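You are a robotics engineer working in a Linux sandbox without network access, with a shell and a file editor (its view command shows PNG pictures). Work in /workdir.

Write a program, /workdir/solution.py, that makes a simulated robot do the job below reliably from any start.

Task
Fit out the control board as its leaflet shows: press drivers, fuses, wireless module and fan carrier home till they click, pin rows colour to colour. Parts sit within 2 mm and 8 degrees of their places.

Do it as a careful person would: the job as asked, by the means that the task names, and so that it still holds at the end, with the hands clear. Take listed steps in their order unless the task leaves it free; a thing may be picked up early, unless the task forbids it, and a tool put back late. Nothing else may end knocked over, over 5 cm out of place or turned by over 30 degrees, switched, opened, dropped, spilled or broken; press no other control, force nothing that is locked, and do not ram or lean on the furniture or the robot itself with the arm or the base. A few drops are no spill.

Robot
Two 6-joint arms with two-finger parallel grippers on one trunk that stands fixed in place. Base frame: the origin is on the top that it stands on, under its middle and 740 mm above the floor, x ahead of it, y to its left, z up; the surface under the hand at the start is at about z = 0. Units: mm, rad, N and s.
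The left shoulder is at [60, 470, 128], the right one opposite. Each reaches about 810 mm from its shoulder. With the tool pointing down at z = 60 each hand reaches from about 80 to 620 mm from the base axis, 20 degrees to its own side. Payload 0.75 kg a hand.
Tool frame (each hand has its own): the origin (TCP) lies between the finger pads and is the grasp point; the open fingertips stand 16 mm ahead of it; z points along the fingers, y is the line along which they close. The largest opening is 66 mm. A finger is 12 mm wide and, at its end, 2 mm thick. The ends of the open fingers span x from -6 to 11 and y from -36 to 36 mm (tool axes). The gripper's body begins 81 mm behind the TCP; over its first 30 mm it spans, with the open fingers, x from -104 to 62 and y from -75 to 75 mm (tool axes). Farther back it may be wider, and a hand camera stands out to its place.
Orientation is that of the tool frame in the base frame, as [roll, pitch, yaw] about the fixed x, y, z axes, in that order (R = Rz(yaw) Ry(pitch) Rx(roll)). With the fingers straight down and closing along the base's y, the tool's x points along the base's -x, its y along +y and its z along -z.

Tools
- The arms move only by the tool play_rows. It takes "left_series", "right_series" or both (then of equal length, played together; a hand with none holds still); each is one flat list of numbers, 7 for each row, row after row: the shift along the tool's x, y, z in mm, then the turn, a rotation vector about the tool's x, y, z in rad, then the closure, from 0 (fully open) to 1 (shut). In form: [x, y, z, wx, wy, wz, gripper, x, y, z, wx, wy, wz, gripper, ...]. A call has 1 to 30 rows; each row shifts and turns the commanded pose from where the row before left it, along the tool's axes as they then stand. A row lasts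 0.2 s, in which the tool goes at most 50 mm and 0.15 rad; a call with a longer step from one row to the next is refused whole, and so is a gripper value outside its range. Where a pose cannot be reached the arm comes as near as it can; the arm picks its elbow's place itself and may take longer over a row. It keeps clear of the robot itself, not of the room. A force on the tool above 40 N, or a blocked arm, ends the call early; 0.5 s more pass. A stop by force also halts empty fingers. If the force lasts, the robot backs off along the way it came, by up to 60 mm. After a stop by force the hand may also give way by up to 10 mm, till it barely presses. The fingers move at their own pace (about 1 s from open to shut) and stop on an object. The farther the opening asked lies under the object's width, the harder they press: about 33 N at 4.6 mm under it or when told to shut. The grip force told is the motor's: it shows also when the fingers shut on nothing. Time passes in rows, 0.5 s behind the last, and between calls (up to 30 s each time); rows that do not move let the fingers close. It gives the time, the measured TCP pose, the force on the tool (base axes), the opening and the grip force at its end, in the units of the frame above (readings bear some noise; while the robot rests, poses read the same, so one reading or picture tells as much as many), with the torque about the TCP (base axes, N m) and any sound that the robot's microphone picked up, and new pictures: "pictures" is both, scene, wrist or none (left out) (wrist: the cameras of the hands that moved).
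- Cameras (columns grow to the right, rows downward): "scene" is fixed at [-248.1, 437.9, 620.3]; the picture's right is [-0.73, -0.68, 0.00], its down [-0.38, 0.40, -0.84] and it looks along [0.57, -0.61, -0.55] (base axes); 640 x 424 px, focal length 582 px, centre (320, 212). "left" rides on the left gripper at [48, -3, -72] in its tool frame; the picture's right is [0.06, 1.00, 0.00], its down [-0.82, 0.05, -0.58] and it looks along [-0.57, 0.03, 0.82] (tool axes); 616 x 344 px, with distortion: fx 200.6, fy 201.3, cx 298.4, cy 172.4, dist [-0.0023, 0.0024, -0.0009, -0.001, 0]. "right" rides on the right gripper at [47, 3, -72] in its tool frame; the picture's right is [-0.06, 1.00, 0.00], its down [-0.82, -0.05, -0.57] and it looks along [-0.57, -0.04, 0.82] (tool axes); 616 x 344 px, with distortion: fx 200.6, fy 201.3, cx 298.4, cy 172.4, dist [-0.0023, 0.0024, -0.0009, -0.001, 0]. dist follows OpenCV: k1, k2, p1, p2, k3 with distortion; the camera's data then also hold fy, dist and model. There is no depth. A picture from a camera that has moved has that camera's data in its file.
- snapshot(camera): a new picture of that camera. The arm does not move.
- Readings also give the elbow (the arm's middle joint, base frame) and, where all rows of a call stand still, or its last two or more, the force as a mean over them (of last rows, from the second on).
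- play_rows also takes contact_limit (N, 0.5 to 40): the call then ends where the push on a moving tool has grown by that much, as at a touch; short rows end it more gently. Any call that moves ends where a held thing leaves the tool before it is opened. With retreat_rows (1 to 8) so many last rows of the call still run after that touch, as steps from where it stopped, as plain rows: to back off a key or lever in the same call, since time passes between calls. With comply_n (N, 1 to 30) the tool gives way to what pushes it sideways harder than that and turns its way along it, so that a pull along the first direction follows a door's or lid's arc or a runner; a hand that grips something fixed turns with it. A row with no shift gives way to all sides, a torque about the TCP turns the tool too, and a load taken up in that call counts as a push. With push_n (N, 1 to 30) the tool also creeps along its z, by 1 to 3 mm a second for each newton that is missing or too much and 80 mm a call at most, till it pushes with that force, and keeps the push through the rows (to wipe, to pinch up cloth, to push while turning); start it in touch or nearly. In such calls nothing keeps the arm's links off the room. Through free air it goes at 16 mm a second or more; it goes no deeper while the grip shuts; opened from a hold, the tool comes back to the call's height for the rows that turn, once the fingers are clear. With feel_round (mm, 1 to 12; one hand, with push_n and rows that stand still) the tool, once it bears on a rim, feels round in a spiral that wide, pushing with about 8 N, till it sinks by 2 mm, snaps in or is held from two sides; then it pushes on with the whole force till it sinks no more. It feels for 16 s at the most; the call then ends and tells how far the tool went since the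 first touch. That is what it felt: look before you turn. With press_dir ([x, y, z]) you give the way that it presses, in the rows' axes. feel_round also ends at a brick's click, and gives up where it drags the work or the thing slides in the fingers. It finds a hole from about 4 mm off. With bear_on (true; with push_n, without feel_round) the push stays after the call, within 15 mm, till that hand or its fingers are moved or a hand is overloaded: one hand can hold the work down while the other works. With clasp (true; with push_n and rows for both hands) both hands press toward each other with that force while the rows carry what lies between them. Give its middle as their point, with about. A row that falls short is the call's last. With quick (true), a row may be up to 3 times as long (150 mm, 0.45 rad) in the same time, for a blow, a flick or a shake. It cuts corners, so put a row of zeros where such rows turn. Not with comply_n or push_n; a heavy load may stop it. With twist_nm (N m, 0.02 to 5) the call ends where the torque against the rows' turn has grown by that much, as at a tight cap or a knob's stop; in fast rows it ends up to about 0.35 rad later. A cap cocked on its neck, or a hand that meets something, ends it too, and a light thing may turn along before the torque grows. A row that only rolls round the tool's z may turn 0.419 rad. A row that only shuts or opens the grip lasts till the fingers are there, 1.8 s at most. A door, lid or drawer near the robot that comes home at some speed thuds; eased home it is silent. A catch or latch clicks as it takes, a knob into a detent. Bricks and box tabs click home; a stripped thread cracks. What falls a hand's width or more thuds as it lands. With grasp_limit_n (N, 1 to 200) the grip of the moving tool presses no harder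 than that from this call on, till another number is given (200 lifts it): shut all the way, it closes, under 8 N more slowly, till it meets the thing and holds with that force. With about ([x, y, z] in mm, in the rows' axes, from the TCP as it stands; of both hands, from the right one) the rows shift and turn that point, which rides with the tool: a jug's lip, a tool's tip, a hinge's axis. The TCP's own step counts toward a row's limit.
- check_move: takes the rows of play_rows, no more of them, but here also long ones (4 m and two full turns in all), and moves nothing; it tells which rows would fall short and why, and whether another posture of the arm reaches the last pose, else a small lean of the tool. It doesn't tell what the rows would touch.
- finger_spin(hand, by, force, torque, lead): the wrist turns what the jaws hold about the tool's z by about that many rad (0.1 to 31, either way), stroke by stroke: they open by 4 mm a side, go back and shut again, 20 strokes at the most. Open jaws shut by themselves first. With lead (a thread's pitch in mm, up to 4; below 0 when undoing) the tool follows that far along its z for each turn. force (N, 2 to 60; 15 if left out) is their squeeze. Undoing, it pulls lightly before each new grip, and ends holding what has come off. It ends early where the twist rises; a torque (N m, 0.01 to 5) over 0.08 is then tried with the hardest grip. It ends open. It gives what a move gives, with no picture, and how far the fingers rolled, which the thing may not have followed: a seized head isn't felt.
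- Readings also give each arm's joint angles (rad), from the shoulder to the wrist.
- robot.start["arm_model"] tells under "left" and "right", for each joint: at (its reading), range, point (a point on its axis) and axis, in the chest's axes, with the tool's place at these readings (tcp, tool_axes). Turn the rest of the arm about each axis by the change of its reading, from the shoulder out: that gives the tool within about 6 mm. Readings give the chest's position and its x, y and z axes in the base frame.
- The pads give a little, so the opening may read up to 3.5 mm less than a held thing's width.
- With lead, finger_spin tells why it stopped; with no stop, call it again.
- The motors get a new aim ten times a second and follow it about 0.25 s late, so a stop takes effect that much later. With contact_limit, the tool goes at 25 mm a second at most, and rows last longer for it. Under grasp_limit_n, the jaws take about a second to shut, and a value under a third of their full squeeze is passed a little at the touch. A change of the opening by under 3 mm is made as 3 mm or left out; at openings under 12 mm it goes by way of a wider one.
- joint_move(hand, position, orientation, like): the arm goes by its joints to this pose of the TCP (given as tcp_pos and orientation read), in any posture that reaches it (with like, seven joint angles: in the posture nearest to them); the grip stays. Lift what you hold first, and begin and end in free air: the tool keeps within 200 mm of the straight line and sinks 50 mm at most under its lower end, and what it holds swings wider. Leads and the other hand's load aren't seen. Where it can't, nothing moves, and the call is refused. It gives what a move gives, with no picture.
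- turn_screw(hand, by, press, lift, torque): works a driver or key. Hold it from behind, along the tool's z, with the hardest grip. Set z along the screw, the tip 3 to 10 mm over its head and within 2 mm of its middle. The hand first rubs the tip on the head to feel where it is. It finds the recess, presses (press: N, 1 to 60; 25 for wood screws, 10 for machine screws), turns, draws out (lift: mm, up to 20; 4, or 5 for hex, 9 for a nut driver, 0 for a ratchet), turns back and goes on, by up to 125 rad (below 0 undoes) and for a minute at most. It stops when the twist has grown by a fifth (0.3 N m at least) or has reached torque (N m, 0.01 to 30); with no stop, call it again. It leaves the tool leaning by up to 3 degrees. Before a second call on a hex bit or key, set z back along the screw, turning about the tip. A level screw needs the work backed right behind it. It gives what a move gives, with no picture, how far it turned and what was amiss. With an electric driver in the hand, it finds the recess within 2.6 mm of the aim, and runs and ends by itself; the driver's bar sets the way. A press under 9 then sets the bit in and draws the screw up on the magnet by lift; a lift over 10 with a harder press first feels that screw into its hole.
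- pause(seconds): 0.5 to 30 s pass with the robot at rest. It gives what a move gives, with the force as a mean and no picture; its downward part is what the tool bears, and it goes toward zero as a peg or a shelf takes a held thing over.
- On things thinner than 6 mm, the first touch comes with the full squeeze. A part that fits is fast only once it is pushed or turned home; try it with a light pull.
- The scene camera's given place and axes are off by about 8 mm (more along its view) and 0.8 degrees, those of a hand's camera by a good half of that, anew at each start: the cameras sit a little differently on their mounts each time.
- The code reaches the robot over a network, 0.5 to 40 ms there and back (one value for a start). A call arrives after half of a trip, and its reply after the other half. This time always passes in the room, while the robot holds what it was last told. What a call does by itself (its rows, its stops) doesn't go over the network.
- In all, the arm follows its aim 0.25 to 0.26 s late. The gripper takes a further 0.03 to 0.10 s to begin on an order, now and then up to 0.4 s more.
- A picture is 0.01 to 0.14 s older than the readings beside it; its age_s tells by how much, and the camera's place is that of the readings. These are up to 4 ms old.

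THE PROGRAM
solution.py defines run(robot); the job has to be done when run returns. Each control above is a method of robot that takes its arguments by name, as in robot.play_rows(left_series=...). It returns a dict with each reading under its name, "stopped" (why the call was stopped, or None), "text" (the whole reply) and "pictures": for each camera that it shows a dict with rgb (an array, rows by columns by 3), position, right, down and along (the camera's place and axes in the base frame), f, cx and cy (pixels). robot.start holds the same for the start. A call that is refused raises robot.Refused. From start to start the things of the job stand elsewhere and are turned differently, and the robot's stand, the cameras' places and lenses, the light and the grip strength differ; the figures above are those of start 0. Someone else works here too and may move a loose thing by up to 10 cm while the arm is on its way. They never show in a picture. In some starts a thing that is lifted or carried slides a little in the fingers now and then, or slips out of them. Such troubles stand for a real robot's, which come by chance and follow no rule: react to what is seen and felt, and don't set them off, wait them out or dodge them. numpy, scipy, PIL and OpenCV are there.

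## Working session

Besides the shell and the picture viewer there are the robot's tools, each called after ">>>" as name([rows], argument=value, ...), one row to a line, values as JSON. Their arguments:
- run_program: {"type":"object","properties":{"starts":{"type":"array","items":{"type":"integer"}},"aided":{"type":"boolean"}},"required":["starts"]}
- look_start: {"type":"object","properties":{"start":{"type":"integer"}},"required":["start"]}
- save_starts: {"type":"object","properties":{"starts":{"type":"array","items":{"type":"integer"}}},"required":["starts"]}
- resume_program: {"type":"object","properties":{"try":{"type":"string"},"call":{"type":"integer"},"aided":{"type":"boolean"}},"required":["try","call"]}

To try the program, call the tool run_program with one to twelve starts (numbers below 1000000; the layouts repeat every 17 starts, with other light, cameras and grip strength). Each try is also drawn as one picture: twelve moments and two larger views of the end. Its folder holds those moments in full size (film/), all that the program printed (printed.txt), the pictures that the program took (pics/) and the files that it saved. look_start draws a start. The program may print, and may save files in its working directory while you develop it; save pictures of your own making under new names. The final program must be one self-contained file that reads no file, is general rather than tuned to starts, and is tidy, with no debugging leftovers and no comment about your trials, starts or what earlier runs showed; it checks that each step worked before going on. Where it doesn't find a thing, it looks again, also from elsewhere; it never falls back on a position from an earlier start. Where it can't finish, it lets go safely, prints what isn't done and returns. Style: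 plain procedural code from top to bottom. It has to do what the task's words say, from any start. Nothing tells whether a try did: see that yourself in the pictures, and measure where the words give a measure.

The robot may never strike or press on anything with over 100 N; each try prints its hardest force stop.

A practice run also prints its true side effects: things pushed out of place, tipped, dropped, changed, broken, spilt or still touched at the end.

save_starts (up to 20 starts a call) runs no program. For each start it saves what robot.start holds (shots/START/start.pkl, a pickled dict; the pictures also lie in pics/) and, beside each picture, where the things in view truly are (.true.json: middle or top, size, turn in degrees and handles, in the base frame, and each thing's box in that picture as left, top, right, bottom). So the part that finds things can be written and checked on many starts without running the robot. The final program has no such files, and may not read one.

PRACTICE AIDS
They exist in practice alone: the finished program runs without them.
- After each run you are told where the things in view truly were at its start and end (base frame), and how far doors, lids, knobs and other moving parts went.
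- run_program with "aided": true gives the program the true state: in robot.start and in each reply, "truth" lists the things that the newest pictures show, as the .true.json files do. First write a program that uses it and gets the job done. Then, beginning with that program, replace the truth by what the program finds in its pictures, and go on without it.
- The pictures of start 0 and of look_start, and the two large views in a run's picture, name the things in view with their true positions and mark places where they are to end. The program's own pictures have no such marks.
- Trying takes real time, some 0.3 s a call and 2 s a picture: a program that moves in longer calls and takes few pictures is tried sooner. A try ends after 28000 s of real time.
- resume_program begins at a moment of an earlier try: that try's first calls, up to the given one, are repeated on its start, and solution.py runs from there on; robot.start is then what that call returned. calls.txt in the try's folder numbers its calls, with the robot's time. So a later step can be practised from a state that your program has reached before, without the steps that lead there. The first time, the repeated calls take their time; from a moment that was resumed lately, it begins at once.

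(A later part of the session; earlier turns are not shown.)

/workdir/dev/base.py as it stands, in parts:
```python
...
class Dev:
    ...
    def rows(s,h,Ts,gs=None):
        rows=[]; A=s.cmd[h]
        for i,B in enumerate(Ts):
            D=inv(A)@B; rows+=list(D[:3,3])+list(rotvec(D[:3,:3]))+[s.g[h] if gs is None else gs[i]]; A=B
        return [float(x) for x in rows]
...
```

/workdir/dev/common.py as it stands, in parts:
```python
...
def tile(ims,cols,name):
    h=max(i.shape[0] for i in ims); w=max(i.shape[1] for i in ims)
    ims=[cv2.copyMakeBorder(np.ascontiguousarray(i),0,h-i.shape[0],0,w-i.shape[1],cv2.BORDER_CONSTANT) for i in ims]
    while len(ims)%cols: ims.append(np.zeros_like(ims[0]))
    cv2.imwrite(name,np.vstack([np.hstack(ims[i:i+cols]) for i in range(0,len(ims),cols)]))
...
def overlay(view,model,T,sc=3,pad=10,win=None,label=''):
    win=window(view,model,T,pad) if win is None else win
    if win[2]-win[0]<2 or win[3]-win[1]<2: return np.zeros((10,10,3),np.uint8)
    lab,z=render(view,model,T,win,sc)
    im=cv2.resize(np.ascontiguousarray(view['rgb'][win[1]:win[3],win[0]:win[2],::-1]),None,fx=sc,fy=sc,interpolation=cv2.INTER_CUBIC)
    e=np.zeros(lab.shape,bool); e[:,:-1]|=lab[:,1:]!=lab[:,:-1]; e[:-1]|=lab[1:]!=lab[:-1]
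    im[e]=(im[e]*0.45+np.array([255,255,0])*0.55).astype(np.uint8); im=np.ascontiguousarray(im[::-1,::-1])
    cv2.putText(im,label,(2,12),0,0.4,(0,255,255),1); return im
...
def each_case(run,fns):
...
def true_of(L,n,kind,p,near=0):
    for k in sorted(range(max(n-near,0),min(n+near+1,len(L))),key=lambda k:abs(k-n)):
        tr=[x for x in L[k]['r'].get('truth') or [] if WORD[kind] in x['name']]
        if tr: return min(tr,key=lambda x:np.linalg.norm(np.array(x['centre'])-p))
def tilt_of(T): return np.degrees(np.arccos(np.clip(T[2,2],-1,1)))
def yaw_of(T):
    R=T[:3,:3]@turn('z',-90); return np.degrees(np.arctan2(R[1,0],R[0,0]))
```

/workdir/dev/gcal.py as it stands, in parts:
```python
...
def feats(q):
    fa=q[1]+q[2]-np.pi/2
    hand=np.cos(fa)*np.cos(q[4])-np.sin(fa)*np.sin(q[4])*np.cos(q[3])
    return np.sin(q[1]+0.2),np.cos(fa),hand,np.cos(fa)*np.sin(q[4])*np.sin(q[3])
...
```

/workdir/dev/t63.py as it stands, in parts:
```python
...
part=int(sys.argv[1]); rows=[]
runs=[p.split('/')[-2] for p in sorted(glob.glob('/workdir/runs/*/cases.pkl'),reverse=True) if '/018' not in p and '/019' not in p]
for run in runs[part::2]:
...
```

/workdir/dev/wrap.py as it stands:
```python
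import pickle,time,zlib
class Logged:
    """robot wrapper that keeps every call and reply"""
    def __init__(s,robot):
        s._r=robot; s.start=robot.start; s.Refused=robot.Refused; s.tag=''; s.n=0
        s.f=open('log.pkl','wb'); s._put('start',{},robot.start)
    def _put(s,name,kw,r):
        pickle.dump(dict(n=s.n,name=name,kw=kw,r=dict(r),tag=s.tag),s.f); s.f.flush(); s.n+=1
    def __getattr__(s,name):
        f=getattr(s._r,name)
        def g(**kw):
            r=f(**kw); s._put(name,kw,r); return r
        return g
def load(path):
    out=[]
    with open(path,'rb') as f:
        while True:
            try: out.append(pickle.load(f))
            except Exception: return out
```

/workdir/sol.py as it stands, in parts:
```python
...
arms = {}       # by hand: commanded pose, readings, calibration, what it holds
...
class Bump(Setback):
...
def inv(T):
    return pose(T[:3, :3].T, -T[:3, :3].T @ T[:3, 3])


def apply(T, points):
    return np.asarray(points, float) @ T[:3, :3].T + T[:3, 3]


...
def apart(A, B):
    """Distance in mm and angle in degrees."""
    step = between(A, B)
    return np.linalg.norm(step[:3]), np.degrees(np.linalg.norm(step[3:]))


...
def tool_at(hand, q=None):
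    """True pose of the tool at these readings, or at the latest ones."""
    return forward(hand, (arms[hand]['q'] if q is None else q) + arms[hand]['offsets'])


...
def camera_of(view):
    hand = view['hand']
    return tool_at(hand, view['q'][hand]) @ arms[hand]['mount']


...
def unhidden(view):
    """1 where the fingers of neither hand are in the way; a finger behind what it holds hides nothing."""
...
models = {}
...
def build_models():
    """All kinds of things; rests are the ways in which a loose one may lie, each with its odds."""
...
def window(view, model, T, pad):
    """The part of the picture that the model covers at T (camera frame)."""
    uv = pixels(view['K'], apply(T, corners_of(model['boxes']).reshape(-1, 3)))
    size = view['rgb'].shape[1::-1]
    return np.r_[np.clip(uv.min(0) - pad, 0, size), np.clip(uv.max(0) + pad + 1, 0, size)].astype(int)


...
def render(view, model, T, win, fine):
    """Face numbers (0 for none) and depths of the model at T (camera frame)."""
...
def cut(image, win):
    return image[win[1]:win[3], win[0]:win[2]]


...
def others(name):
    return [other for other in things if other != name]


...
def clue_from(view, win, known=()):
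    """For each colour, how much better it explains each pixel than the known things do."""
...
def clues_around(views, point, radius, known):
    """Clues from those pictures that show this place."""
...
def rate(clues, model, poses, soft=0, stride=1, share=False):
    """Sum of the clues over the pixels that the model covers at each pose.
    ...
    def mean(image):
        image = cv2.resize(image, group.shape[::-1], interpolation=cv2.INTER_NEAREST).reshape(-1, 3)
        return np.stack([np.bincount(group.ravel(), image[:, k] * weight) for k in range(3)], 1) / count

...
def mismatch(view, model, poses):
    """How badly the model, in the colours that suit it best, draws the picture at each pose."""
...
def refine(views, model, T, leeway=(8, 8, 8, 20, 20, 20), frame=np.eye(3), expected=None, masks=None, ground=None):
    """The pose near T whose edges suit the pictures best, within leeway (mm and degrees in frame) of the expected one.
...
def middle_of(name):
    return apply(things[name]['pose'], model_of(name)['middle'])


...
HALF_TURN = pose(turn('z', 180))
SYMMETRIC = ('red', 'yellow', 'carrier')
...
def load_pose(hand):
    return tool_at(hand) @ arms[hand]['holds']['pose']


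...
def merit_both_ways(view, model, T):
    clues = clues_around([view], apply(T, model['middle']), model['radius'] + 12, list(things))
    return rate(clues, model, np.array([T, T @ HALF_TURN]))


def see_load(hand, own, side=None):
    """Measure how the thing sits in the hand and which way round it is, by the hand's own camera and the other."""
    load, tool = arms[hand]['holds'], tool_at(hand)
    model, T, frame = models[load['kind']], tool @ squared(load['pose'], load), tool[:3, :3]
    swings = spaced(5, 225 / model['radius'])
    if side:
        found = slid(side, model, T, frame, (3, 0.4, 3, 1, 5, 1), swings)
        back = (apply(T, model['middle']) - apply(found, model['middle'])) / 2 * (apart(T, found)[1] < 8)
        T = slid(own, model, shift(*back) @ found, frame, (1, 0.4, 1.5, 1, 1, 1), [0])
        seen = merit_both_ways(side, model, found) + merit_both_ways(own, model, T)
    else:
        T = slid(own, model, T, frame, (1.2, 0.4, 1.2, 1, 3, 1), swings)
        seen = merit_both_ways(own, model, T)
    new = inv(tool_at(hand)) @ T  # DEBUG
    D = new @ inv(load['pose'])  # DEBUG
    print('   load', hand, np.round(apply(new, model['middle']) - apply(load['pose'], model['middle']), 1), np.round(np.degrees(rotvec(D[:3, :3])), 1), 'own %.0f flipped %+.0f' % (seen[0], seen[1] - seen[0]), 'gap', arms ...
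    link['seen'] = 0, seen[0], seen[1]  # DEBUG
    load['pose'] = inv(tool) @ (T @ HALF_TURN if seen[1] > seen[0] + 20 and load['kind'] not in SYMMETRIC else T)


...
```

View /workdir/v/a.png

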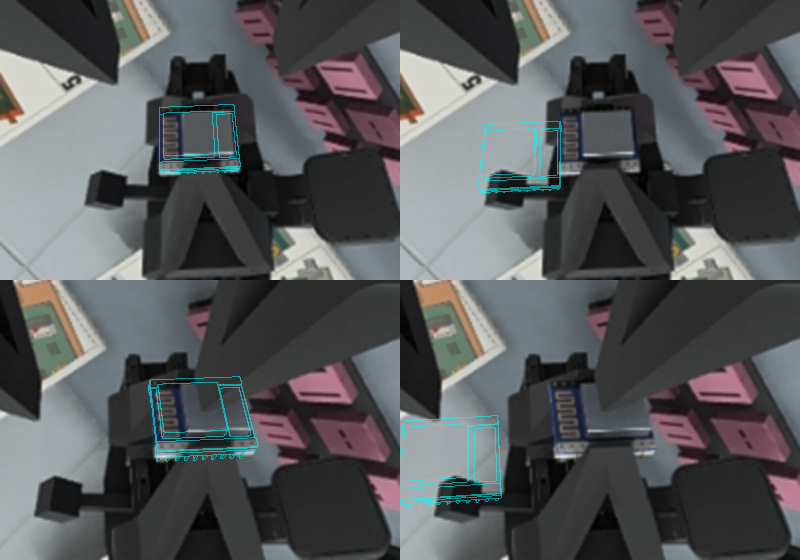

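```bash
cd /workdir/dev && grep -h "offered" ../runs/0{19,2,3}*/dev.txt | tr -d '[]' | awk '{d=sqrt($2*$2+$3*$3); print d}' | sort -n | awk '{a[NR]=$1} END{print NR,a[int(NR*.5)],a[int(NR*.75)],a[int(NR*.85)]; for(i=NR-24;i<=NR;i++) printf "%.1f ",a[i]; print ""}'; cat > t67.py <<'E'
from common import *
ims=[]
for c,args,L in each_case('031_start176',['see_load']):
    if c['n']<250 or args[0]!='left' or len(ims)>=8: continue
    v=args[1]; m=models['module']; T=load_pose('left'); 
    if ims and len(ims)<8 and c['n']<330: continue
    win=window(v,m,inv(camera_of(v))@T,14); cl=clue_from(v,win,list(things))
    print(c['n'],true_of(L,c['n'],'module',T[:3,3]),yaw_of(T),tilt_of(T),merit_both_ways(v,m,T))
    big=lambda a:cv2.resize(np.ascontiguousarray(a[::-1,::-1]),None,fx=3,fy=3,interpolation=cv2.INTER_NEAREST)
    sg=lambda a:big((np.dstack([np.clip(-a,0,1),np.clip(a,0,1),np.clip(a,0,1)])*255).astype(np.uint8))
    ims+=[big(cut(v['rgb'],win)[...,::-1]),overlay(v,m,inv(camera_of(v))@T,3,win=win),sg(cl['maps'][WHITE]),sg(cl['maps'][BLACK])]
tile(ims,4,'/workdir/v/a.png')
E
python t67.py
```

```text
192 1.25252 1.95018 2.58699
2.7 2.7 2.7 2.9 3.0 3.0 3.1 3.1 3.3 3.5 3.8 5.6 18.2 26.1 26.1 28.6 39.2 39.4 39.7 39.9 41.6 43.0 45.0 50.1 51.2 
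287 {'name': 'wireless module', 'centre': [238.0, 1.0, 128.0], 'size': [20.0, 25.0, 14.0], 'yaw': -50.0, 'tilt': 91, 'foot_top_z': [112.0, 145.0]} -50.4359760096671 89.9886275203369 [1349.82 1436.38]
345 {'name': 'wireless module', 'centre': [236.0, 1.0, 129.0], 'size': [20.0, 25.0, 14.0], 'yaw': -50.0, 'tilt': 90, 'foot_top_z': [113.0, 145.0]} -50.32252740196436 89.86393653487686 [1091.41 1190.44]grep: ../runs/019*/dev.txt: No such file or directory
```

View /workdir/v/a.png

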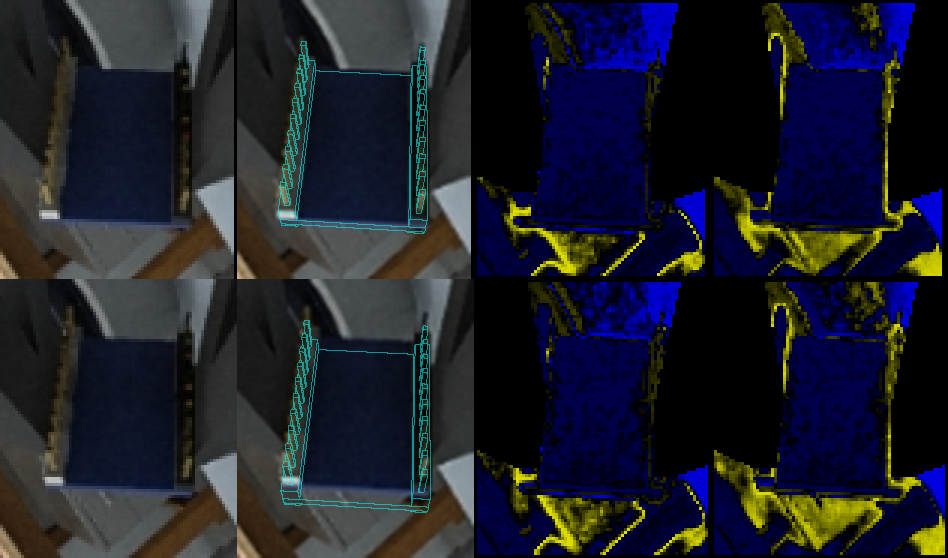

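```bash
cd /workdir/dev && cat > t68.py <<'E'
# flip evidence in the hand, labelled by the truth or by the chain of later decisions
from common import *
import glob,io,contextlib
part=int(sys.argv[1]); rows=[]
runs=[p.split('/')[-2] for p in sorted(glob.glob('/workdir/runs/*/cases.pkl'),reverse=True) if '/018' not in p and '/019' not in p]
for run in runs[part::2]:
    for c,args,L in each_case(run,['see_load']):
        hand=args[0]; h=arms[hand]['holds']; m=models[h['kind']]
        if h['kind'] in SYMMETRIC or (hand=='right' and len(args)<3): continue
        a=c['after'][0][hand]['holds']; flipped=apart(a['pose'],h['pose'])[1]>90
        T=tool_at(hand)@a['pose']; t=true_of(L,c['n'],h['kind'],apply(T,m['middle']),1)
        ok=None
        if t and abs(T[2,1])<0.8: ok=abs((yaw_of(T)-t['yaw']+180)%360-180)<60
        views=args[1:]; feats=[]
        for v in views:
            P=[T,T@HALF_TURN]
            if len(views)>1 and v is views[1]: P=[refine([v],m,U,(3,0.4,3,1,1,1),tool_at(hand)[:3,:3]) for U in P]
            cl=clues_around([v],apply(T,m['middle']),m['radius']+12,list(things))
            r=rate(cl,m,np.array(P)); mm=mismatch(v,m,P)
            U=inv(camera_of(v))@P[0]; win=window(v,m,U,2); face,_=render(v,m,U,win,1); g=(m['group'][face]-1)//3; free=cut(unhidden(v),win)>0; rgb=cut(v['rgb'],win)/arms[v['hand']]['table']
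            cols=[(int(((g==k)&free).sum()),rgb[(g==k)&free].mean(0) if ((g==k)&free).any() else np.zeros(3)) for k in(0,1,3,4)]
            feats.append(dict(r=r,mm=mm,cols=cols))
        rows.append(dict(run=run,n=c['n'],hand=hand,kind=h['kind'],axis=h['axis'],flipped=flipped,ok=ok,f=feats))
pickle.dump(rows,open(f'flip{part}.pkl','wb'))
E
(timeout 570 python t68.py 0 > r1.txt 2>&1 &) ; timeout 570 python t68.py 1; sleep 25; cat r1.txt; cat > t69.py <<'E'
import pickle,numpy as np
np.set_printoptions(precision=2,suppress=True,linewidth=170)
R=pickle.load(open('flip0.pkl','rb'))+pickle.load(open('flip1.pkl','rb'))
for key in sorted({(r['hand'],r['kind'],r['axis']) for r in R}):
    S=[r for r in R if (r['hand'],r['kind'],r['axis'])==key]
    print(key,len(S),'flipped',sum(r['flipped'] for r in S),'labelled',sum(r['ok'] is not None for r in S),'wrong',sum(r['ok']==False for r in S))
    sg=np.array([-1 if r['ok']==False else 1 for r in S])
    for i in range(len(S[0]['f'])):
        print('    view',i,'colour',np.percentile(sg*[r['f'][i]['r'][0]-r['f'][i]['r'][1] for r in S],[0,5,25,50,100]).round(),'edges',np.percentile(sg*[r['f'][i]['mm'][1]-r['f'][i]['mm'][0] for r in S],[0,5,25,50,100]).round())
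    print('    sum',np.percentile(sg*[sum(f['r'][0]-f['r'][1] for f in r['f']) for r in S],[0,5,25,50,100]).round(),np.percentile(sg*[sum(f['r'][0]-f['r'][1]+0.35*(f['mm'][1]-f['mm'][0]) for f in r['f']) for r in S],[0,5,25,50,100]).round())
print([(r['run'],r['n'],r['hand'],r['kind'],r['ok']) for r in R if r['flipped'] and '176' not in r['run']])
E
python t69.py
```

```text
('left', 'blue', 0) 87 flipped 3 labelled 82 wrong 0
    view 0 colour [ 51.  82. 105. 129. 255.] edges [0. 0. 0. 0. 0.]
    sum [ 51.  82. 105. 129. 255.] [ 51.  82. 105. 129. 255.]
('left', 'blue', 1) 5 flipped 2 labelled 4 wrong 4
    view 0 colour [-57. -56. -53. -38.  25.] edges [0. 0. 0. 0. 0.]
    sum [-57. -56. -53. -38.  25.] [-57. -56. -53. -38.  25.]
('left', 'gold', 0) 30 flipped 1 labelled 27 wrong 2
    view 0 colour [-81. -42.  63. 102. 226.] edges [0. 0. 0. 0. 0.]
    sum [-81. -42.  63. 102. 226.] [-81. -42.  63. 102. 226.]
('left', 'module', 1) 27 flipped 7 labelled 27 wrong 26
    view 0 colour [-121. -115. -106.  -94.  -15.] edges [-4. -0. -0.  0.  0.]
    sum [-121. -115. -106.  -94.  -15.] [-121. -115. -106.  -94.  -15.]
('right', 'blue', 0) 3 flipped 2 labelled 2 wrong 0
    view 0 colour [-3. -2.  1.  5. 24.] edges [0. 0. 0. 0. 0.]
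    view 1 colour [18. 19. 22. 26. 42.] edges [0. 0. 0. 0. 0.]
    sum [15. 19. 31. 47. 49.] [15. 19. 31. 47. 49.]
('right', 'blue', 1) 87 flipped 0 labelled 82 wrong 0
    view 0 colour [-1. 15. 29. 38. 97.] edges [0. 0. 0. 0. 0.]
    view 1 colour [-104.   22.   92.  109.  176.] edges [0. 0. 0. 0. 2.]
    sum [-33.  42. 127. 147. 229.] [-33.  42. 127. 147. 229.]
('right', 'gold', 1) 32 flipped 1 labelled 29 wrong 0
    view 0 colour [-2. 12. 31. 39. 74.] edges [0. 0. 0. 0. 0.]
    view 1 colour [-32.  21.  85. 105. 173.] edges [0. 0. 0. 0. 1.]
    sum [ 12.  58. 123. 139. 224.] [ 12.  58. 123. 139. 224.]
('right', 'module', 0) 9 flipped 0 labelled 9 wrong 0
    view 0 colour [187. 200. 294. 307. 561.] edges [194. 215. 247. 295. 474.]
    view 1 colour [-51. -30.   6.   8.  31.] edges [-4. -3.  0.  1.  3.]
    sum [193. 206. 243. 325. 591.] [297. 304. 369. 453. 660.]
('right', 'module', 1) 40 flipped 0 labelled 40 wrong 0
    view 0 colour [ 36. 114. 167. 196. 337.] edges [ 234.  376.  473.  547. 1095.]
    view 1 colour [ -3.  24.  43.  58. 253.] edges [-88. -12.  -2.   1. 294.]
    sum [ 62. 147. 212. 261. 456.] [150. 365. 406. 462. 642.]
[('020_start4', 142, 'left', 'blue', np.False_), ('020_start4', 151, 'right', 'blue', np.True_), ('020_start1', 90, 'left', 'blue', np.True_), ('028_start174', 125, 'left', 'blue', np.False_), ('028_start174', 137, 'right', 'blue', np.True_), ('024_start19', 35, 'left', 'blue', np.True_), ('020_start9', 33, 'left', 'blue', np.True_), ('020_start9', 136, 'left', 'gold', np.False_), ('020_start9', 144, 'right', 'gold', np.True_)]
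```

```bash
cd /workdir/dev && cat > t70.py <<'E'
from common import *
M=pickle.load(open('more2_0.pkl','rb'))+pickle.load(open('more2_1.pkl','rb')); build_models(); part=int(sys.argv[1]); rows=[]
for run in sorted({d['run'] for d in M})[part::2]:
    ds={d['n']:d for d in M if d['run']==run and d['kind'] not in SYMMETRIC}
    for c,(name,views),L in each_case(run,['relocate']):
        d=ds.get(c['n'])
        if not d or d['name']!=name: continue
        ok=[x for x in d['C'] if x['ok'] and x['type'][1]=='2']
        if not ok: continue
        x=max(ok,key=lambda x:x['merit'][0]-0.35*x['mm'].sum()); m=models[d['kind']]
        r=rate(clues_around(views,middle_of(name),36,others(name)),m,np.array([x['pose'],x['pose']@HALF_TURN]))
        rows.append((run,c['n'],d['kind'],len(views),int(r[0]-r[1]),d['truth']['tilt'],x['pose'][2,1].round(1)))
pickle.dump(rows,open(f'way{part}.pkl','wb'))
E
(python t70.py 0 > r1.txt 2>&1 &) ; python t70.py 1; sleep 15; cat r1.txt; python - <<'E'
import pickle,numpy as np
R=pickle.load(open('way0.pkl','rb'))+pickle.load(open('way1.pkl','rb'))
for k in('blue','gold','module'):
    for nv in (1,2,3):
        a=[r[4] for r in R if r[2]==k and min(r[3],3)==nv]
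        if a: print(k,nv,len(a),np.percentile(a,[0,5,25,50,100]).round())
print(sorted(R,key=lambda r:r[4])[:14])
F=pickle.load(open('flip0.pkl','rb'))+pickle.load(open('flip1.pkl','rb'))
for r in sorted([r for r in F if r['hand']=='right'],key=lambda r:sum(f['r'][0]-f['r'][1] for f in r['f']))[:8]: print(r['run'],r['n'],r['kind'],r['axis'],[(f['r'][0]-f['r'][1]).round() for f in r['f']],[(n,c.round(2)) for n,c in r['f'][1]['cols'][:2]])
E
```

```text
blue 1 23 [-38.  -4.  45.  72. 266.]
blue 2 117 [ -4.  40.  86. 135. 339.]
blue 3 137 [-40.  61. 173. 251. 681.]
gold 1 8 [ 43.  50.  65.  80. 154.]
gold 2 37 [-14.  63. 109. 161. 347.]
gold 3 46 [-18.  89. 151. 202. 960.]
module 1 20 [-27. 144. 184. 224. 360.]
module 2 44 [229. 246. 315. 349. 534.]
module 3 42 [ 414.  468.  540.  628. 1006.]
[('020_start4', 137, 'blue', 3, -40, 102, np.float64(-0.0)), ('021_start15', 159, 'blue', 1, -38, 101, np.float64(-1.0)), ('024_start19', 256, 'module', 1, -27, 0, np.float64(-0.0)), ('019_start14', 160, 'gold', 3, -18, 13, np.float64(0.0)), ('020_start5', 102, 'blue', 3, -16, 101, np.float64(-1.0)), ('019_start14', 159, 'gold', 2, -14, 13, np.float64(0.1)), ('019_start7', 113, 'blue', 1, -5, 101, np.float64(-1.0)), ('024_start19', 66, 'blue', 2, -4, 101, np.float64(-1.0)), ('024_start32', 116, 'blue', 2, 2, 101, np.float64(-1.0)), ('024_start19', 67, 'blue', 3, 5, 101, np.float64(-1.0)), ('024_start29', 72, 'blue', 1, 9, 101, np.float64(-1.0)), ('024_start22', 25, 'blue', 2, 12, 101, np.float64(-1.0)), ('024_start25', 84, 'blue', 3, 21, 107, np.float64(-1.0)), ('024_start22', 41, 'blue', 1, 22, 101, np.float64(-1.0))]
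024_start32 129 blue 1 [np.float64(71.0), np.float64(-104.0)] [(21, array([0.38, 0.36, 0.34], dtype=float32)), (172, array([1.22, 1.16, 1.12], dtype=float32))]
021_start10 41 blue 1 [np.float64(35.0), np.float64(-28.0)] [(4, array([0.69, 0.64, 0.6 ], dtype=float32)), (147, array([1.42, 1.35, 1.34], dtype=float32))]
024_start32 163 gold 1 [np.float64(45.0), np.float64(-32.0)] [(6, array([0.67, 0.59, 0.49], dtype=float32)), (158, array([0.43, 0.4 , 0.37], dtype=float32))]
028_start170 102 blue 0 [np.float64(-3.0), np.float64(18.0)] [(58, array([0.43, 0.37, 0.35], dtype=float32)), (77, array([0.4 , 0.37, 0.35], dtype=float32))]
024_start22 61 blue 1 [np.float64(33.0), np.float64(-5.0)] [(0, array([0., 0., 0.])), (146, array([1.18, 1.12, 1.08], dtype=float32))]
021_start12 48 blue 1 [np.float64(23.0), np.float64(17.0)] [(0, array([0., 0., 0.])), (158, array([1.18, 1.11, 1.07], dtype=float32))]
021_start12 96 blue 1 [np.float64(17.0), np.float64(24.0)] [(0, array([0., 0., 0.])), (165, array([1.15, 1.09, 1.05], dtype=float32))]
020_start4 86 blue 1 [np.float64(22.0), np.float64(23.0)] [(123, array([0.56, 0.37, 0.25], dtype=float32)), (154, array([0.79, 0.76, 0.72], dtype=float32))]
```

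```bash
cd /workdir; wc -l src/*.py; cat src/h_work.py
```

```text
  372 src/a_base.py
  107 src/b_models.py
  225 src/c_see.py
  262 src/d_fit.py
  238 src/e_find.py
  140 src/f_plan.py
  117 src/g_survey.py
  507 src/h_work.py
 1968 total
# ---------------------------------------------------------------- picking up

HALF_TURN = pose(turn('z', 180))
SYMMETRIC = ('red', 'yellow', 'carrier')


def places_for(name):
    """The poses on the board in which this part is right."""
    place = shift(*JOBS[name][1:])
    return [place, place @ HALF_TURN] if JOBS[name][0] in SYMMETRIC else [place]


def seating_cost(name, grip):
    """How awkward it is for the right hand to put the part in its place with this grip."""
    reach = max(joint_room('right', things['board']['pose'] @ place @ grip['tool']) for place in places_for(name))
    return 20 * max(0.3 - reach, 0) if reach > 0.03 else np.inf


def relocate(name, views):
    """Find the loose thing again in these close pictures; in its old pose a weaker match will do."""
    thing, point = things[name], middle_of(name)
    if thing['kind'] == 'carrier':
        T, quality = follow_carrier(views, thing['pose'], others(name))
    else:
        clues, ground = clues_around(views, point, 36, others(name)), ground_map()
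        guesses = first_guesses(clues, thing['kind'], point, ground, 8)[0]
        T, (_, quality) = locate(views, clues, thing['kind'], guesses, ground, thing['pose'])
    print('   relocate', name, np.round(between(thing['pose'], T) * [1, 1, 1, 57, 57, 57], 1), round(quality, 2))  # DEBUG
    if quality < (0.1 if (np.array(apart(thing['pose'], T)) > [4, 15]).any() else -0.1):
        del things[name]
        raise Setback('the %s is not where it was' % name)
    thing.update(pose=T, quality=quality)


def best_grip(hand, name, uses, T=None, near=None):
    """The least awkward grip for one of these uses, or None; near is a tool pose to stay close to."""
    T, maps, best = things[name]['pose'] if T is None else T, obstacles([name]), dict(total=np.inf)
    T = shift(0, 0, np.clip(-hover(models[JOBS[name][0]], T[None], ground_map())[0], 0, 3)) @ T
    for grip in sorted(grips_on(JOBS[name][0], T), key=lambda each: each['cost']):
        for spare in (5, 2.5):
            if grip['use'] in uses and grip['cost'] < best['total']:
                total = grip_cost(hand, grip, T, maps, spare)
                total += 0 if near is None else apart(near, T @ grip['tool'])[1] / 25
                if uses == ['pass']:
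                    total += 1.5 * (grip['tool'][2, 0] < -0.5)
                if uses == ['seat']:
                    total += seating_cost(name, grip)
                best = min(best, dict(grip, spare=spare, total=total), key=lambda each: each['total'])
    return best if best['total'] < np.inf else None


def squared(held, grip):
    """This pose in the hand with the gripped faces flat on the fingers."""
    closing, middle = held[:3, grip['axis']], apply(held, grip['middle'])
    square = Rotation.align_vectors([[0, np.sign(closing[1]), 0]], [closing])[0].as_matrix()
    return pose(square, middle * [1, 0, 1]) @ shift(*-middle) @ held


def close_on(hand, name, grip, T):
    """Shut the fingers on a thing at T; tells whether they hold it as meant, and else backs off."""
    set_gap(hand, 0)
    gap = arms[hand]['gap']
    print('   gap', hand, arms[hand]['gap'], grip['width'], arms[hand]['squeeze'], arms[hand]['force'])  # DEBUG
    if (2.5 if grip['use'] == 'move' else max(grip['width'] - 4, 2.5)) < gap < grip['width'] + 1.5:
        arms[hand]['holds'] = dict(grip, name=name, kind=JOBS[name][0], width=min(grip['width'], gap + 2),
                                   pose=squared(inv(tool_at(hand)) @ T, grip))
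    else:
        set_gap(hand, max(grip['width'], gap) + 8)
        glide(hand, backed(tool_at(hand), 45))
    return bool(arms[hand]['holds'])


def load_pose(hand):
    return tool_at(hand) @ arms[hand]['holds']['pose']


def slid(view, model, T, frame, leeway, swings):
    """The pose in this picture of a thing that was at T and may have slid, or swung so far, between the fingers."""
    clues, poses = clues_around([view], apply(T, model['middle']), model['radius'] + 18, list(things)), []
    for angle in swings:
        steps = np.array(list(itertools.product(spaced(11, 1.4), [0], spaced(11, 1.4), [0], [angle], [0])))
        tried = varied(T, model['middle'], frame, steps)
        scores = rate(clues, model, tried, 0.7, 2)
        best = tried[(scores - 0.015 * abs(scores.max()) * np.hypot(steps[:, 0], steps[:, 2])).argmax()]
        poses.append(refine([view], model, best, leeway, frame, best if angle else T))
    poses.append(refine([view], model, T, leeway, frame))
    return poses[(mismatch(view, model, poses) * [1.3 if apart(T, U)[1] > 6 else 1 for U in poses]).argmin()]


def merit_both_ways(view, model, T):
    clues = clues_around([view], apply(T, model['middle']), model['radius'] + 12, list(things))
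    return rate(clues, model, np.array([T, T @ HALF_TURN]))


def see_load(hand, own, side=None):
    """Measure how the thing sits in the hand and which way round it is, by the hand's own camera and the other."""
    load, tool = arms[hand]['holds'], tool_at(hand)
    model, T, frame = models[load['kind']], tool @ squared(load['pose'], load), tool[:3, :3]
    swings = spaced(5, 225 / model['radius'])
    if side:
        found = slid(side, model, T, frame, (3, 0.4, 3, 1, 5, 1), swings)
        back = (apply(T, model['middle']) - apply(found, model['middle'])) / 2 * (apart(T, found)[1] < 8)
        T = slid(own, model, shift(*back) @ found, frame, (1, 0.4, 1.5, 1, 1, 1), [0])
        seen = merit_both_ways(side, model, found) + merit_both_ways(own, model, T)
    else:
        T = slid(own, model, T, frame, (1.2, 0.4, 1.2, 1, 3, 1), swings)
        seen = merit_both_ways(own, model, T)
    new = inv(tool_at(hand)) @ T  # DEBUG
    D = new @ inv(load['pose'])  # DEBUG
    print('   load', hand, np.round(apply(new, model['middle']) - apply(load['pose'], model['middle']), 1), np.round(np.degrees(rotvec(D[:3, :3])), 1), 'own %.0f flipped %+.0f' % (seen[0], seen[1] - seen[0]), 'gap', arms[hand]['gap'])  # DEBUG
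    link['seen'] = 0, seen[0], seen[1]  # DEBUG
    load['pose'] = inv(tool) @ (T @ HALF_TURN if seen[1] > seen[0] + 20 and load['kind'] not in SYMMETRIC else T)


def look_across(hand, name, tool):
    """A picture of the thing from beside the line of sight that the hand has at this pose."""
    point = middle_of(name)
    away = (tool @ arms[hand]['mount'])[:3, 3] - point
    sides = [(np.degrees(np.arctan2(away[1], away[0])) + angle, elevation)
             for elevation in (50, 65) for angle in (90, -90, 60, -60, 120, -120)]
    return look_closely(hand, point, 130, sides, 1) or look_closely(hand, point, 170, sides, 1)


def pick(hand, name, grip, uses):
    """Come down on the thing in stages, looking at it anew from each, and lift it.

    Tells whether it did; from close by there may prove to be no grip for these uses."""
    def elsewhere(distance):
        return (np.array(apart(backed(things[name]['pose'] @ grip['tool'], distance), tool_at(hand))) > [4, 6]).any()

    park(OTHER[hand])
    open_to(hand, max(grip['width'] + 10, 40))
    views = [] if JOBS[name][0] == 'carrier' else look_across(hand, name, things[name]['pose'] @ grip['tool'])
    for distance in (65, 28, 28):
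        if len(views) < 2 or elsewhere(distance):
            T = things[name]['pose'] @ grip['tool']
            print('   grip', hand, grip['use'], grip['axis'], round(grip['total'], 1), grip['spare'], T[:3, 2].round(2), T[:3, 3].round())  # DEBUG
            open_to(hand, grip['width'] + 2 * grip['spare'])
            views.append(view_from(travel(hand, backed(T, distance), pictures='wrist'), hand))
            relocate(name, views)
            grip = best_grip(hand, name, uses, near=tool_at(hand))
            if not grip:
                return False
    T = things[name]['pose'] @ grip['tool']
    open_to(hand, grip['width'] + 2 * grip['spare'])
    if elsewhere(28):
        travel(hand, backed(T, 25))
    settle(hand, T)
    print('   at', between(T, tool_at(hand)).round(2), arms[hand]['force'])  # DEBUG
    if apart(tool_at(hand), T)[0] > 5.5:
        glide(hand, backed(tool_at(hand), 45))
        raise Setback('the fingers meet something')
    if not close_on(hand, name, grip, things[name]['pose']):
        raise Setback('the grip missed')
    del things[name]
    glide(hand, shift(0, 0, 45) @ tool_at(hand))
    return True


def release(hand):
    """Open the fingers and draw them back; returns a picture from there."""
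    arms[hand]['holds'] = None
    set_gap(hand, arms[hand]['gap'] + 9)
    return view_from(glide(hand, backed(tool_at(hand), 35), pictures='wrist'), hand)


# ---------------------------------------------------------------- setting down within reach

def free_spots(radius, hands, near):
    """Places on the bare table that these hands reach, the roomiest and nearest first."""
    room = cv2.distanceTransform((obstacles()[0] < 1).astype(np.uint8), cv2.DIST_L2, 3) * CELL
    spots = np.array(list(itertools.product(np.arange(130, 500, 15), np.arange(-540, 400, 15), [0.0])))
    cost = np.maximum(radius - on_map(room, spots), 0) + np.linalg.norm(spots[:, :2] - near, axis=1) / 15
    for hand in hands:
        cost += np.maximum(np.abs(np.hypot(spots[:, 0] - 60, spots[:, 1] - 470 * SIDE[hand]) - 400) - 150, 0)
    return spots[np.argsort(cost)]


def plan_setting_down(hand):
    """A resting pose for the load from which it is easily taken further, and the tool's pose for that."""
    load, maps, plans = arms[hand]['holds'], obstacles(), []
    model, fingers = models[load['kind']], finger_points(load['width'] + 8)
    rest = min(model['rests'], key=lambda R: (load['pose'][:3, :3] @ R[2])[2])
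    large = load['kind'] == 'carrier'
    spots = free_spots(110, {hand, 'right'}, (320, -400)) if large else free_spots(45, SIDE, (230, 0))
    for spot in spots[:120:10]:
        for T in spread_out(model, [rest], spot[:1], spot[1:2], np.arange(0, 360, 30)):
            tool = T @ inv(load['pose'])
            tool[2, 3] += max(0.5 - apply(tool, fingers)[:, 2].min(), 0)
            if (min(joint_room(hand, tool), joint_room(hand, shift(0, 0, 40) @ tool)) > 0.1
                    and room_for(hand, [tool], maps)[0] > -1 and headroom(tool[None], BODY, maps[2])[0] > 5):
                grip = best_grip('right', load['name'], ['seat'], T) or best_grip('left', load['name'], ['pass'], T)
                plans.append(((grip['total'] if grip else 50) + apart(tool, tool_at(hand))[1] / 200, T, tool))
        if plans and min(plan[0] for plan in plans) < 6:
            break
    if not plans:
        raise Setback('no place to set it down')
    return min(plans, key=lambda each: each[0])[1:]


def set_down(hand):
    load = arms[hand]['holds']
    T, tool = plan_setting_down(hand)
    print('   set down', hand, T[:3, 3].round(), tool[:3, 2].round(2))  # DEBUG
    park(OTHER[hand])
    travel(hand, shift(0, 0, 35) @ tool)
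    settle(hand, tool, 1.5)
    things[load['name']] = dict(kind=load['kind'], pose=T)
    relocate(load['name'], [release(hand)])


def easiest_pick(name):
    """Cost and hand of the least awkward grip of any use."""
    return min(((best_grip(hand, name, ANY_USE) or dict(total=np.inf))['total'], hand) for hand in SIDE)


def shift_aside(name):
    cost, hand = easiest_pick(name)
    if cost == np.inf:
        raise Setback('no way to grip the %s' % name)
    if pick(hand, name, best_grip(hand, name, ANY_USE), ANY_USE):
        set_down(hand)


def neighbours(kind, T, distance):
    """The loose things that come this near, seen from above, to a part at T; the nearest first."""
    own, gaps = apply(T, models[kind]['points'][::8])[:, None, :2], {}
    for name in loose():
        if things[name]['pose'] is not T:
            gaps[name] = np.linalg.norm(own - apply(things[name]['pose'], model_of(name)['points'][::8])[:, :2], axis=2).min()
    return sorted((name for name in gaps if gaps[name] < distance), key=gaps.get)


# ---------------------------------------------------------------- from hand to hand

def plan_meeting(pairs):
    """The best of these pairs of tool poses on a part (cost, left, right), and the part's pose for it."""
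    maps, plans, spot = obstacles(), [], free_spots(40, SIDE, (230, 0))[0]
    for (number, (extra, left, right)), height in itertools.product(enumerate(pairs), (60, 130, 200)):
        for cost, T in meetings(left, right, spot + height * UP):
            room = headroom(np.array([T @ left, T @ right]), BODY, maps[2]).min()
            if room > 10 and extra < np.inf:
                plans.append((extra + cost + max(25 - room, 0) / 15 + height / 60, number, T))
    if not plans:
        raise Setback('the hands cannot meet')
    return min(plans, key=lambda each: each[0])[1:]


def offer():
    """Hold the left hand's load out to the right one; returns the grip with which that is to take it."""
    load = arms['left']['holds']
    grips = [grip for grip in grips_on(load['kind']) if grip['axis'] != load['axis']]
    for _ in range(2):
        planned = load['pose']
        number, T = plan_meeting([(seating_cost(load['name'], grip), inv(planned), grip['tool']) for grip in grips])
        see_load('left', view_from(travel('left', T @ inv(planned), pictures='wrist'), 'left'))
        if apart(planned, load['pose'])[1] < 10:
            break
    return grips[number]


def see_offered(view, T):
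    """The left hand's load as the right camera sees it, near T; its distance is taken from the arms."""
    model = models[arms['left']['holds']['kind']]
    middle, camera = apply(T, model['middle']), camera_of(view)
    frame = axes(middle - camera[:3, 3], camera[:3, 0])
    clues = clues_around([view], middle, model['radius'] + 18, list(things))
    T = climb(clues, model, T, [3, 3, 0, 0, 0, 0], [1.5, 1.5, 1.5, 0, 0], frame)
    return refine([view], model, T, (3, 3, 0.7, 1.5, 1.5, 1.5), frame, load_pose('left'))


def hand_over():
    name, grip = arms['left']['holds']['name'], offer()
    for short in (0, 2.5):
        T = load_pose('left')
        open_to('right', grip['width'] + 12)
        for move, distance in ((travel, 50), (glide, 18)):
            T = see_offered(view_from(move('right', backed(T @ grip['tool'], distance), pictures='wrist'), 'right'), T)
        print('   offered', (inv(tool_at('right')) @ T)[:3, 3] - (inv(tool_at('right')) @ load_pose('left'))[:3, 3])  # DEBUG
        settle('right', backed(T @ grip['tool'], short))
        if close_on('right', name, grip, T):
            side = release('left')
            see_load('right', snap('right'), side)
            return park('left')
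        see_load('left', snap('left'))
    raise Setback('the right hand cannot take it over')


def inspect():
    """Show the right hand's load to the left camera, from the side."""
    load = arms['right']['holds']
    if load['kind'] == 'carrier':
        return
    right, middle = inv(load['pose']), models[load['kind']]['middle']
    sides = [backed(pose(axes(sign * right[:3, 1], -sign * right[:3, 0]), middle) @ inv(TIP), 35) for sign in (1, -1)]
    number, T = plan_meeting([(0, left, right) for left in sides])
    travel('right', T @ right)
    open_to('left', 50)
    side = view_from(travel('left', load_pose('right') @ sides[number], pictures='wrist'), 'left')
    see_load('right', snap('right'), side)
    park('left')


def fetch(name):
    """Get the part into the right hand, held from its top."""
    for _ in range(5):
        direct, passed = best_grip('right', name, ['seat']), best_grip('left', name, ['pass'])
        least = easiest_pick(name)[0]
        near = [other for other in neighbours(JOBS[name][0], things[name]['pose'], 40) if easiest_pick(other)[0] < least - 8]
        if near:
            shift_aside(near[0])
        elif direct and direct['total'] < least + 8:
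            if pick('right', name, direct, ['seat']):
                return inspect()
        elif passed and passed['total'] < least + 8:
            if pick('left', name, passed, ['pass']):
                return hand_over()
        else:
            shift_aside(name)
    raise Setback('it cannot be taken from its top')


# ---------------------------------------------------------------- pressing home

# After each push that misses the holes the aim is varied: mm along the rows, degrees of twist.
VARIATIONS = [(0, 0), (0, 0), (0, 0.7), (0, -0.7), (1, 0), (-1, 0)]


def see_board(view):
    """The board's pose as this picture of the right hand shows it."""
    mask, load = clear_of(view, [name for name in things if name in JOBS]), arms['right']['holds']
    for corners in corners_of(models[load['kind']]['boxes'] + np.r_[[-1.5] * 3, [1.5] * 3, 0]):
        fill_hull(mask, view['K'], apply(inv(arms['right']['mount']) @ load['pose'], corners))
    T = refine([view], models['board'], things['board']['pose'], (1.5, 1.5, 1.5, 0.2, 0.2, 0.3), masks=[mask])
    print('   board', (between(things['board']['pose'], T) * [1, 1, 1, 57, 57, 57]).round(2))  # DEBUG
    return T


def has_slid(view):
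    """Whether the right hand's own camera sees its load elsewhere than it was measured."""
    load = arms['right']['holds']
    measured, middle = load['pose'], shift(*models[load['kind']]['middle'])
    see_load('right', view)
    seen, load['pose'] = load['pose'], measured
    return (np.array(apart(measured @ middle, seen @ middle)) > [2.2, 6]).any()


def fingertip_height():
    """How far the right hand's fingers stay above the underside of its load."""
    return apply(inv(arms['right']['holds']['pose']), finger_corners(0, 1)[0])[:, 2].min()


def line_up(name, wary):
    """Bring the pins just over their holes; returns the part's place as the right hand sees it.

    If wary, it returns None where the part has slid in the fingers on the way."""
    load, board, model = arms['right']['holds'], things['board']['pose'], models[JOBS[name][0]]
    place = max(places_for(name), key=lambda each: joint_room('right', board @ each @ inv(load['pose'])))
    aside, twist = VARIATIONS[link['misses'] % len(VARIATIONS)]

    def over(height):
        return board @ place @ pose(turn('z', twist), [aside, 0, model['pins'] + height]) @ inv(load['pose'])

    for move, height in ((travel, 28), (glide, 10)):
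        if joint_room('right', over(0)) < 0 or over(0)[2, 2] > -0.8 or fingertip_height() < -0.9:
            raise Setback('it sits badly in the fingers')
        view = view_from(move('right', over(height), pictures='wrist'), 'right')
        if load['kind'] == 'carrier':
            see_load('right', view)
        elif wary and has_slid(view):
            print('   SLID')  # DEBUG
            return None
        else:
            board = see_board(view)
    sink('right', over(0), model['radius'] + 15)
    return board @ place


def push(force, rows, **options):
    """Push down; where that does not stop by itself, a last touch takes the strain out of the arm."""
    reply = stay('right', rows, push_n=force, press_dir=(-tool_at('right')[2, :3]).tolist(), **options)
    print('   push', force, [l[-20:] for l in reply['text'].split('\n') if 'went' in l], arms['right']['force'], arms['right']['gap'])  # DEBUG
    if not reply['stopped']:
        play('right', [backward('right', shift(0, 0, -6) @ arms['right']['aim'])], contact_limit=0.5)
        print('   eased', arms['right']['force'])  # DEBUG


def plug_in(name, goal):
    """Feel for the holes and push; tells whether it clicked."""
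    kind, clicks = JOBS[name][0], link['clicks']
    print('   over', (between(goal, load_pose('right')) * [1, 1, 1, 57, 57, 57]).round(2))  # DEBUG
    try:
        push(20, 5, feel_round=3)
        print('   now', (between(goal, load_pose('right')) * [1, 1, 1, 57, 57, 57]).round(2))  # DEBUG
        off = between(goal, load_pose('right'))
        if link['clicks'] == clicks and off[2] < models[kind]['pins'] - 2.5 and np.hypot(*off[:2]) < 2.2:
            push(25, 20)
            print('   now', (between(goal, load_pose('right')) * [1, 1, 1, 57, 57, 57]).round(2))  # DEBUG
    except Setback:
        if link['clicks'] == clicks:
            things[name] = dict(kind=kind, pose=shift(0, 0, 4) @ goal)
            raise
    link['misses'] += link['clicks'] == clicks
    return link['clicks'] > clicks


def press_home(name):
    """Line the part up and push till it clicks; where the fingers may have borne on the socket, press it once more."""
    for attempt in range(5):
        if attempt:
            inspect()
        goal = line_up(name, wary=attempt % 2 == 0)
        if link['doubtful']:
            glide('right', shift(0, 0, 30) @ tool_at('right'))
            raise Setback('something on the board has come loose')
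        if goal is not None and plug_in(name, goal):
            things[name], link['misses'] = dict(kind=JOBS[name][0], pose=goal, seated=True), 0
            if fingertip_height() < 2.5:
                link['doubtful'].append(name)
            return release('right')
        glide('right', shift(0, 0, 30) @ tool_at('right'))
    raise Setback('it does not go in')


def press_on(name):
    """Push a seated part once more, with the fingertips on its top; where that is not at its height, it is loose."""
    top = things[name]['pose'] @ shift(0, 0, model_of(name)['boxes'][:, 5].max())
    tool = max((top @ pose(axes(-UP, [0, sign, 0]), 2.5 * UP) @ inv(TIP) for sign in (1, -1)),
               key=lambda each: joint_room('right', each))
    park('left')
    open_to('right', 4)
    travel('right', backed(tool, 20))
    settle('right', tool)
    push(15, 10)
    height = (inv(top) @ tool_at('right') @ TIP)[2, 3]
    print('   pressed on', name, (inv(top) @ tool_at('right') @ TIP)[:3, 3].round(1))  # DEBUG
    glide('right', backed(tool_at('right'), 35))
    if abs(height) > 4:
        del things[name]
        raise Setback('the %s is not in its place' % name)


# ---------------------------------------------------------------- the job

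def let_go():
    """Set down what the hands hold and take them out of the way."""
    for hand in sorted(arms, key=lambda each: bool(arms[each]['holds'])):
        try:
            if room_for(hand, [tool_at(hand)], obstacles())[0] < 10:
                glide(hand, shift(0, 0, 35) @ tool_at(hand))
            if arms[hand]['holds']:
                set_down(hand)
            park(hand)
        except MISHAPS as mishap:
            print('%s hand: %s' % (hand, mishap))


def fit(name):
    """Put one part in its place, of equal ones the handiest."""
    kind = JOBS[name][0]
    if not loose(kind):
        raise Setback('it is not to be seen')
    handiest = min(loose(kind), key=lambda each: easiest_pick(each)[0])
    swapped = {name: handiest, handiest: name}
    things.update({swapped[each]: things.pop(each) for each in swapped if each in things})
    for other in neighbours(kind, things['board']['pose'] @ places_for(name)[0], 25):
        if other != name:
            shift_aside(other)
    fetch(name)
    press_home(name)


def work():
    """Fit the parts in their order; after a setback, look round again for whatever is missing."""
    attempts = dict.fromkeys(JOBS, 0)
    for _ in range(10 * len(JOBS)):
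        if not unfinished() or attempts[unfinished()[0]] == 8:
            return
        name = unfinished()[0]
        link['hook'](name, attempts[name])  # DEBUG
        try:
            if link['doubtful']:
                press_on(link['doubtful'].pop(0))
                continue
            kind, attempt = JOBS[name][0], attempts[name]
            attempts[name] += 1
            if attempt > 1 or not loose(kind) or attempt and any(other not in things for other in JOBS):
                search(kind, 20 * max(attempt - 1, 0))
            fit(name)
        except MISHAPS as mishap:
            print('%s: %s' % (name, mishap))
            import traceback; isinstance(mishap, Setback) or print(traceback.format_exc())  # DEBUG
            let_go()


def run(robot):
    begin(robot)
    build_models()
    try:
        survey()
        work()
    except MISHAPS as mishap:
        print(mishap)
        import traceback; isinstance(mishap, Setback) or print(traceback.format_exc())  # DEBUG
    let_go()
    left = unfinished() + [name + ' (may have come loose)' for name in link['doubtful']]
    print('not done: ' + ', '.join(left) if left else 'all parts are home')
```

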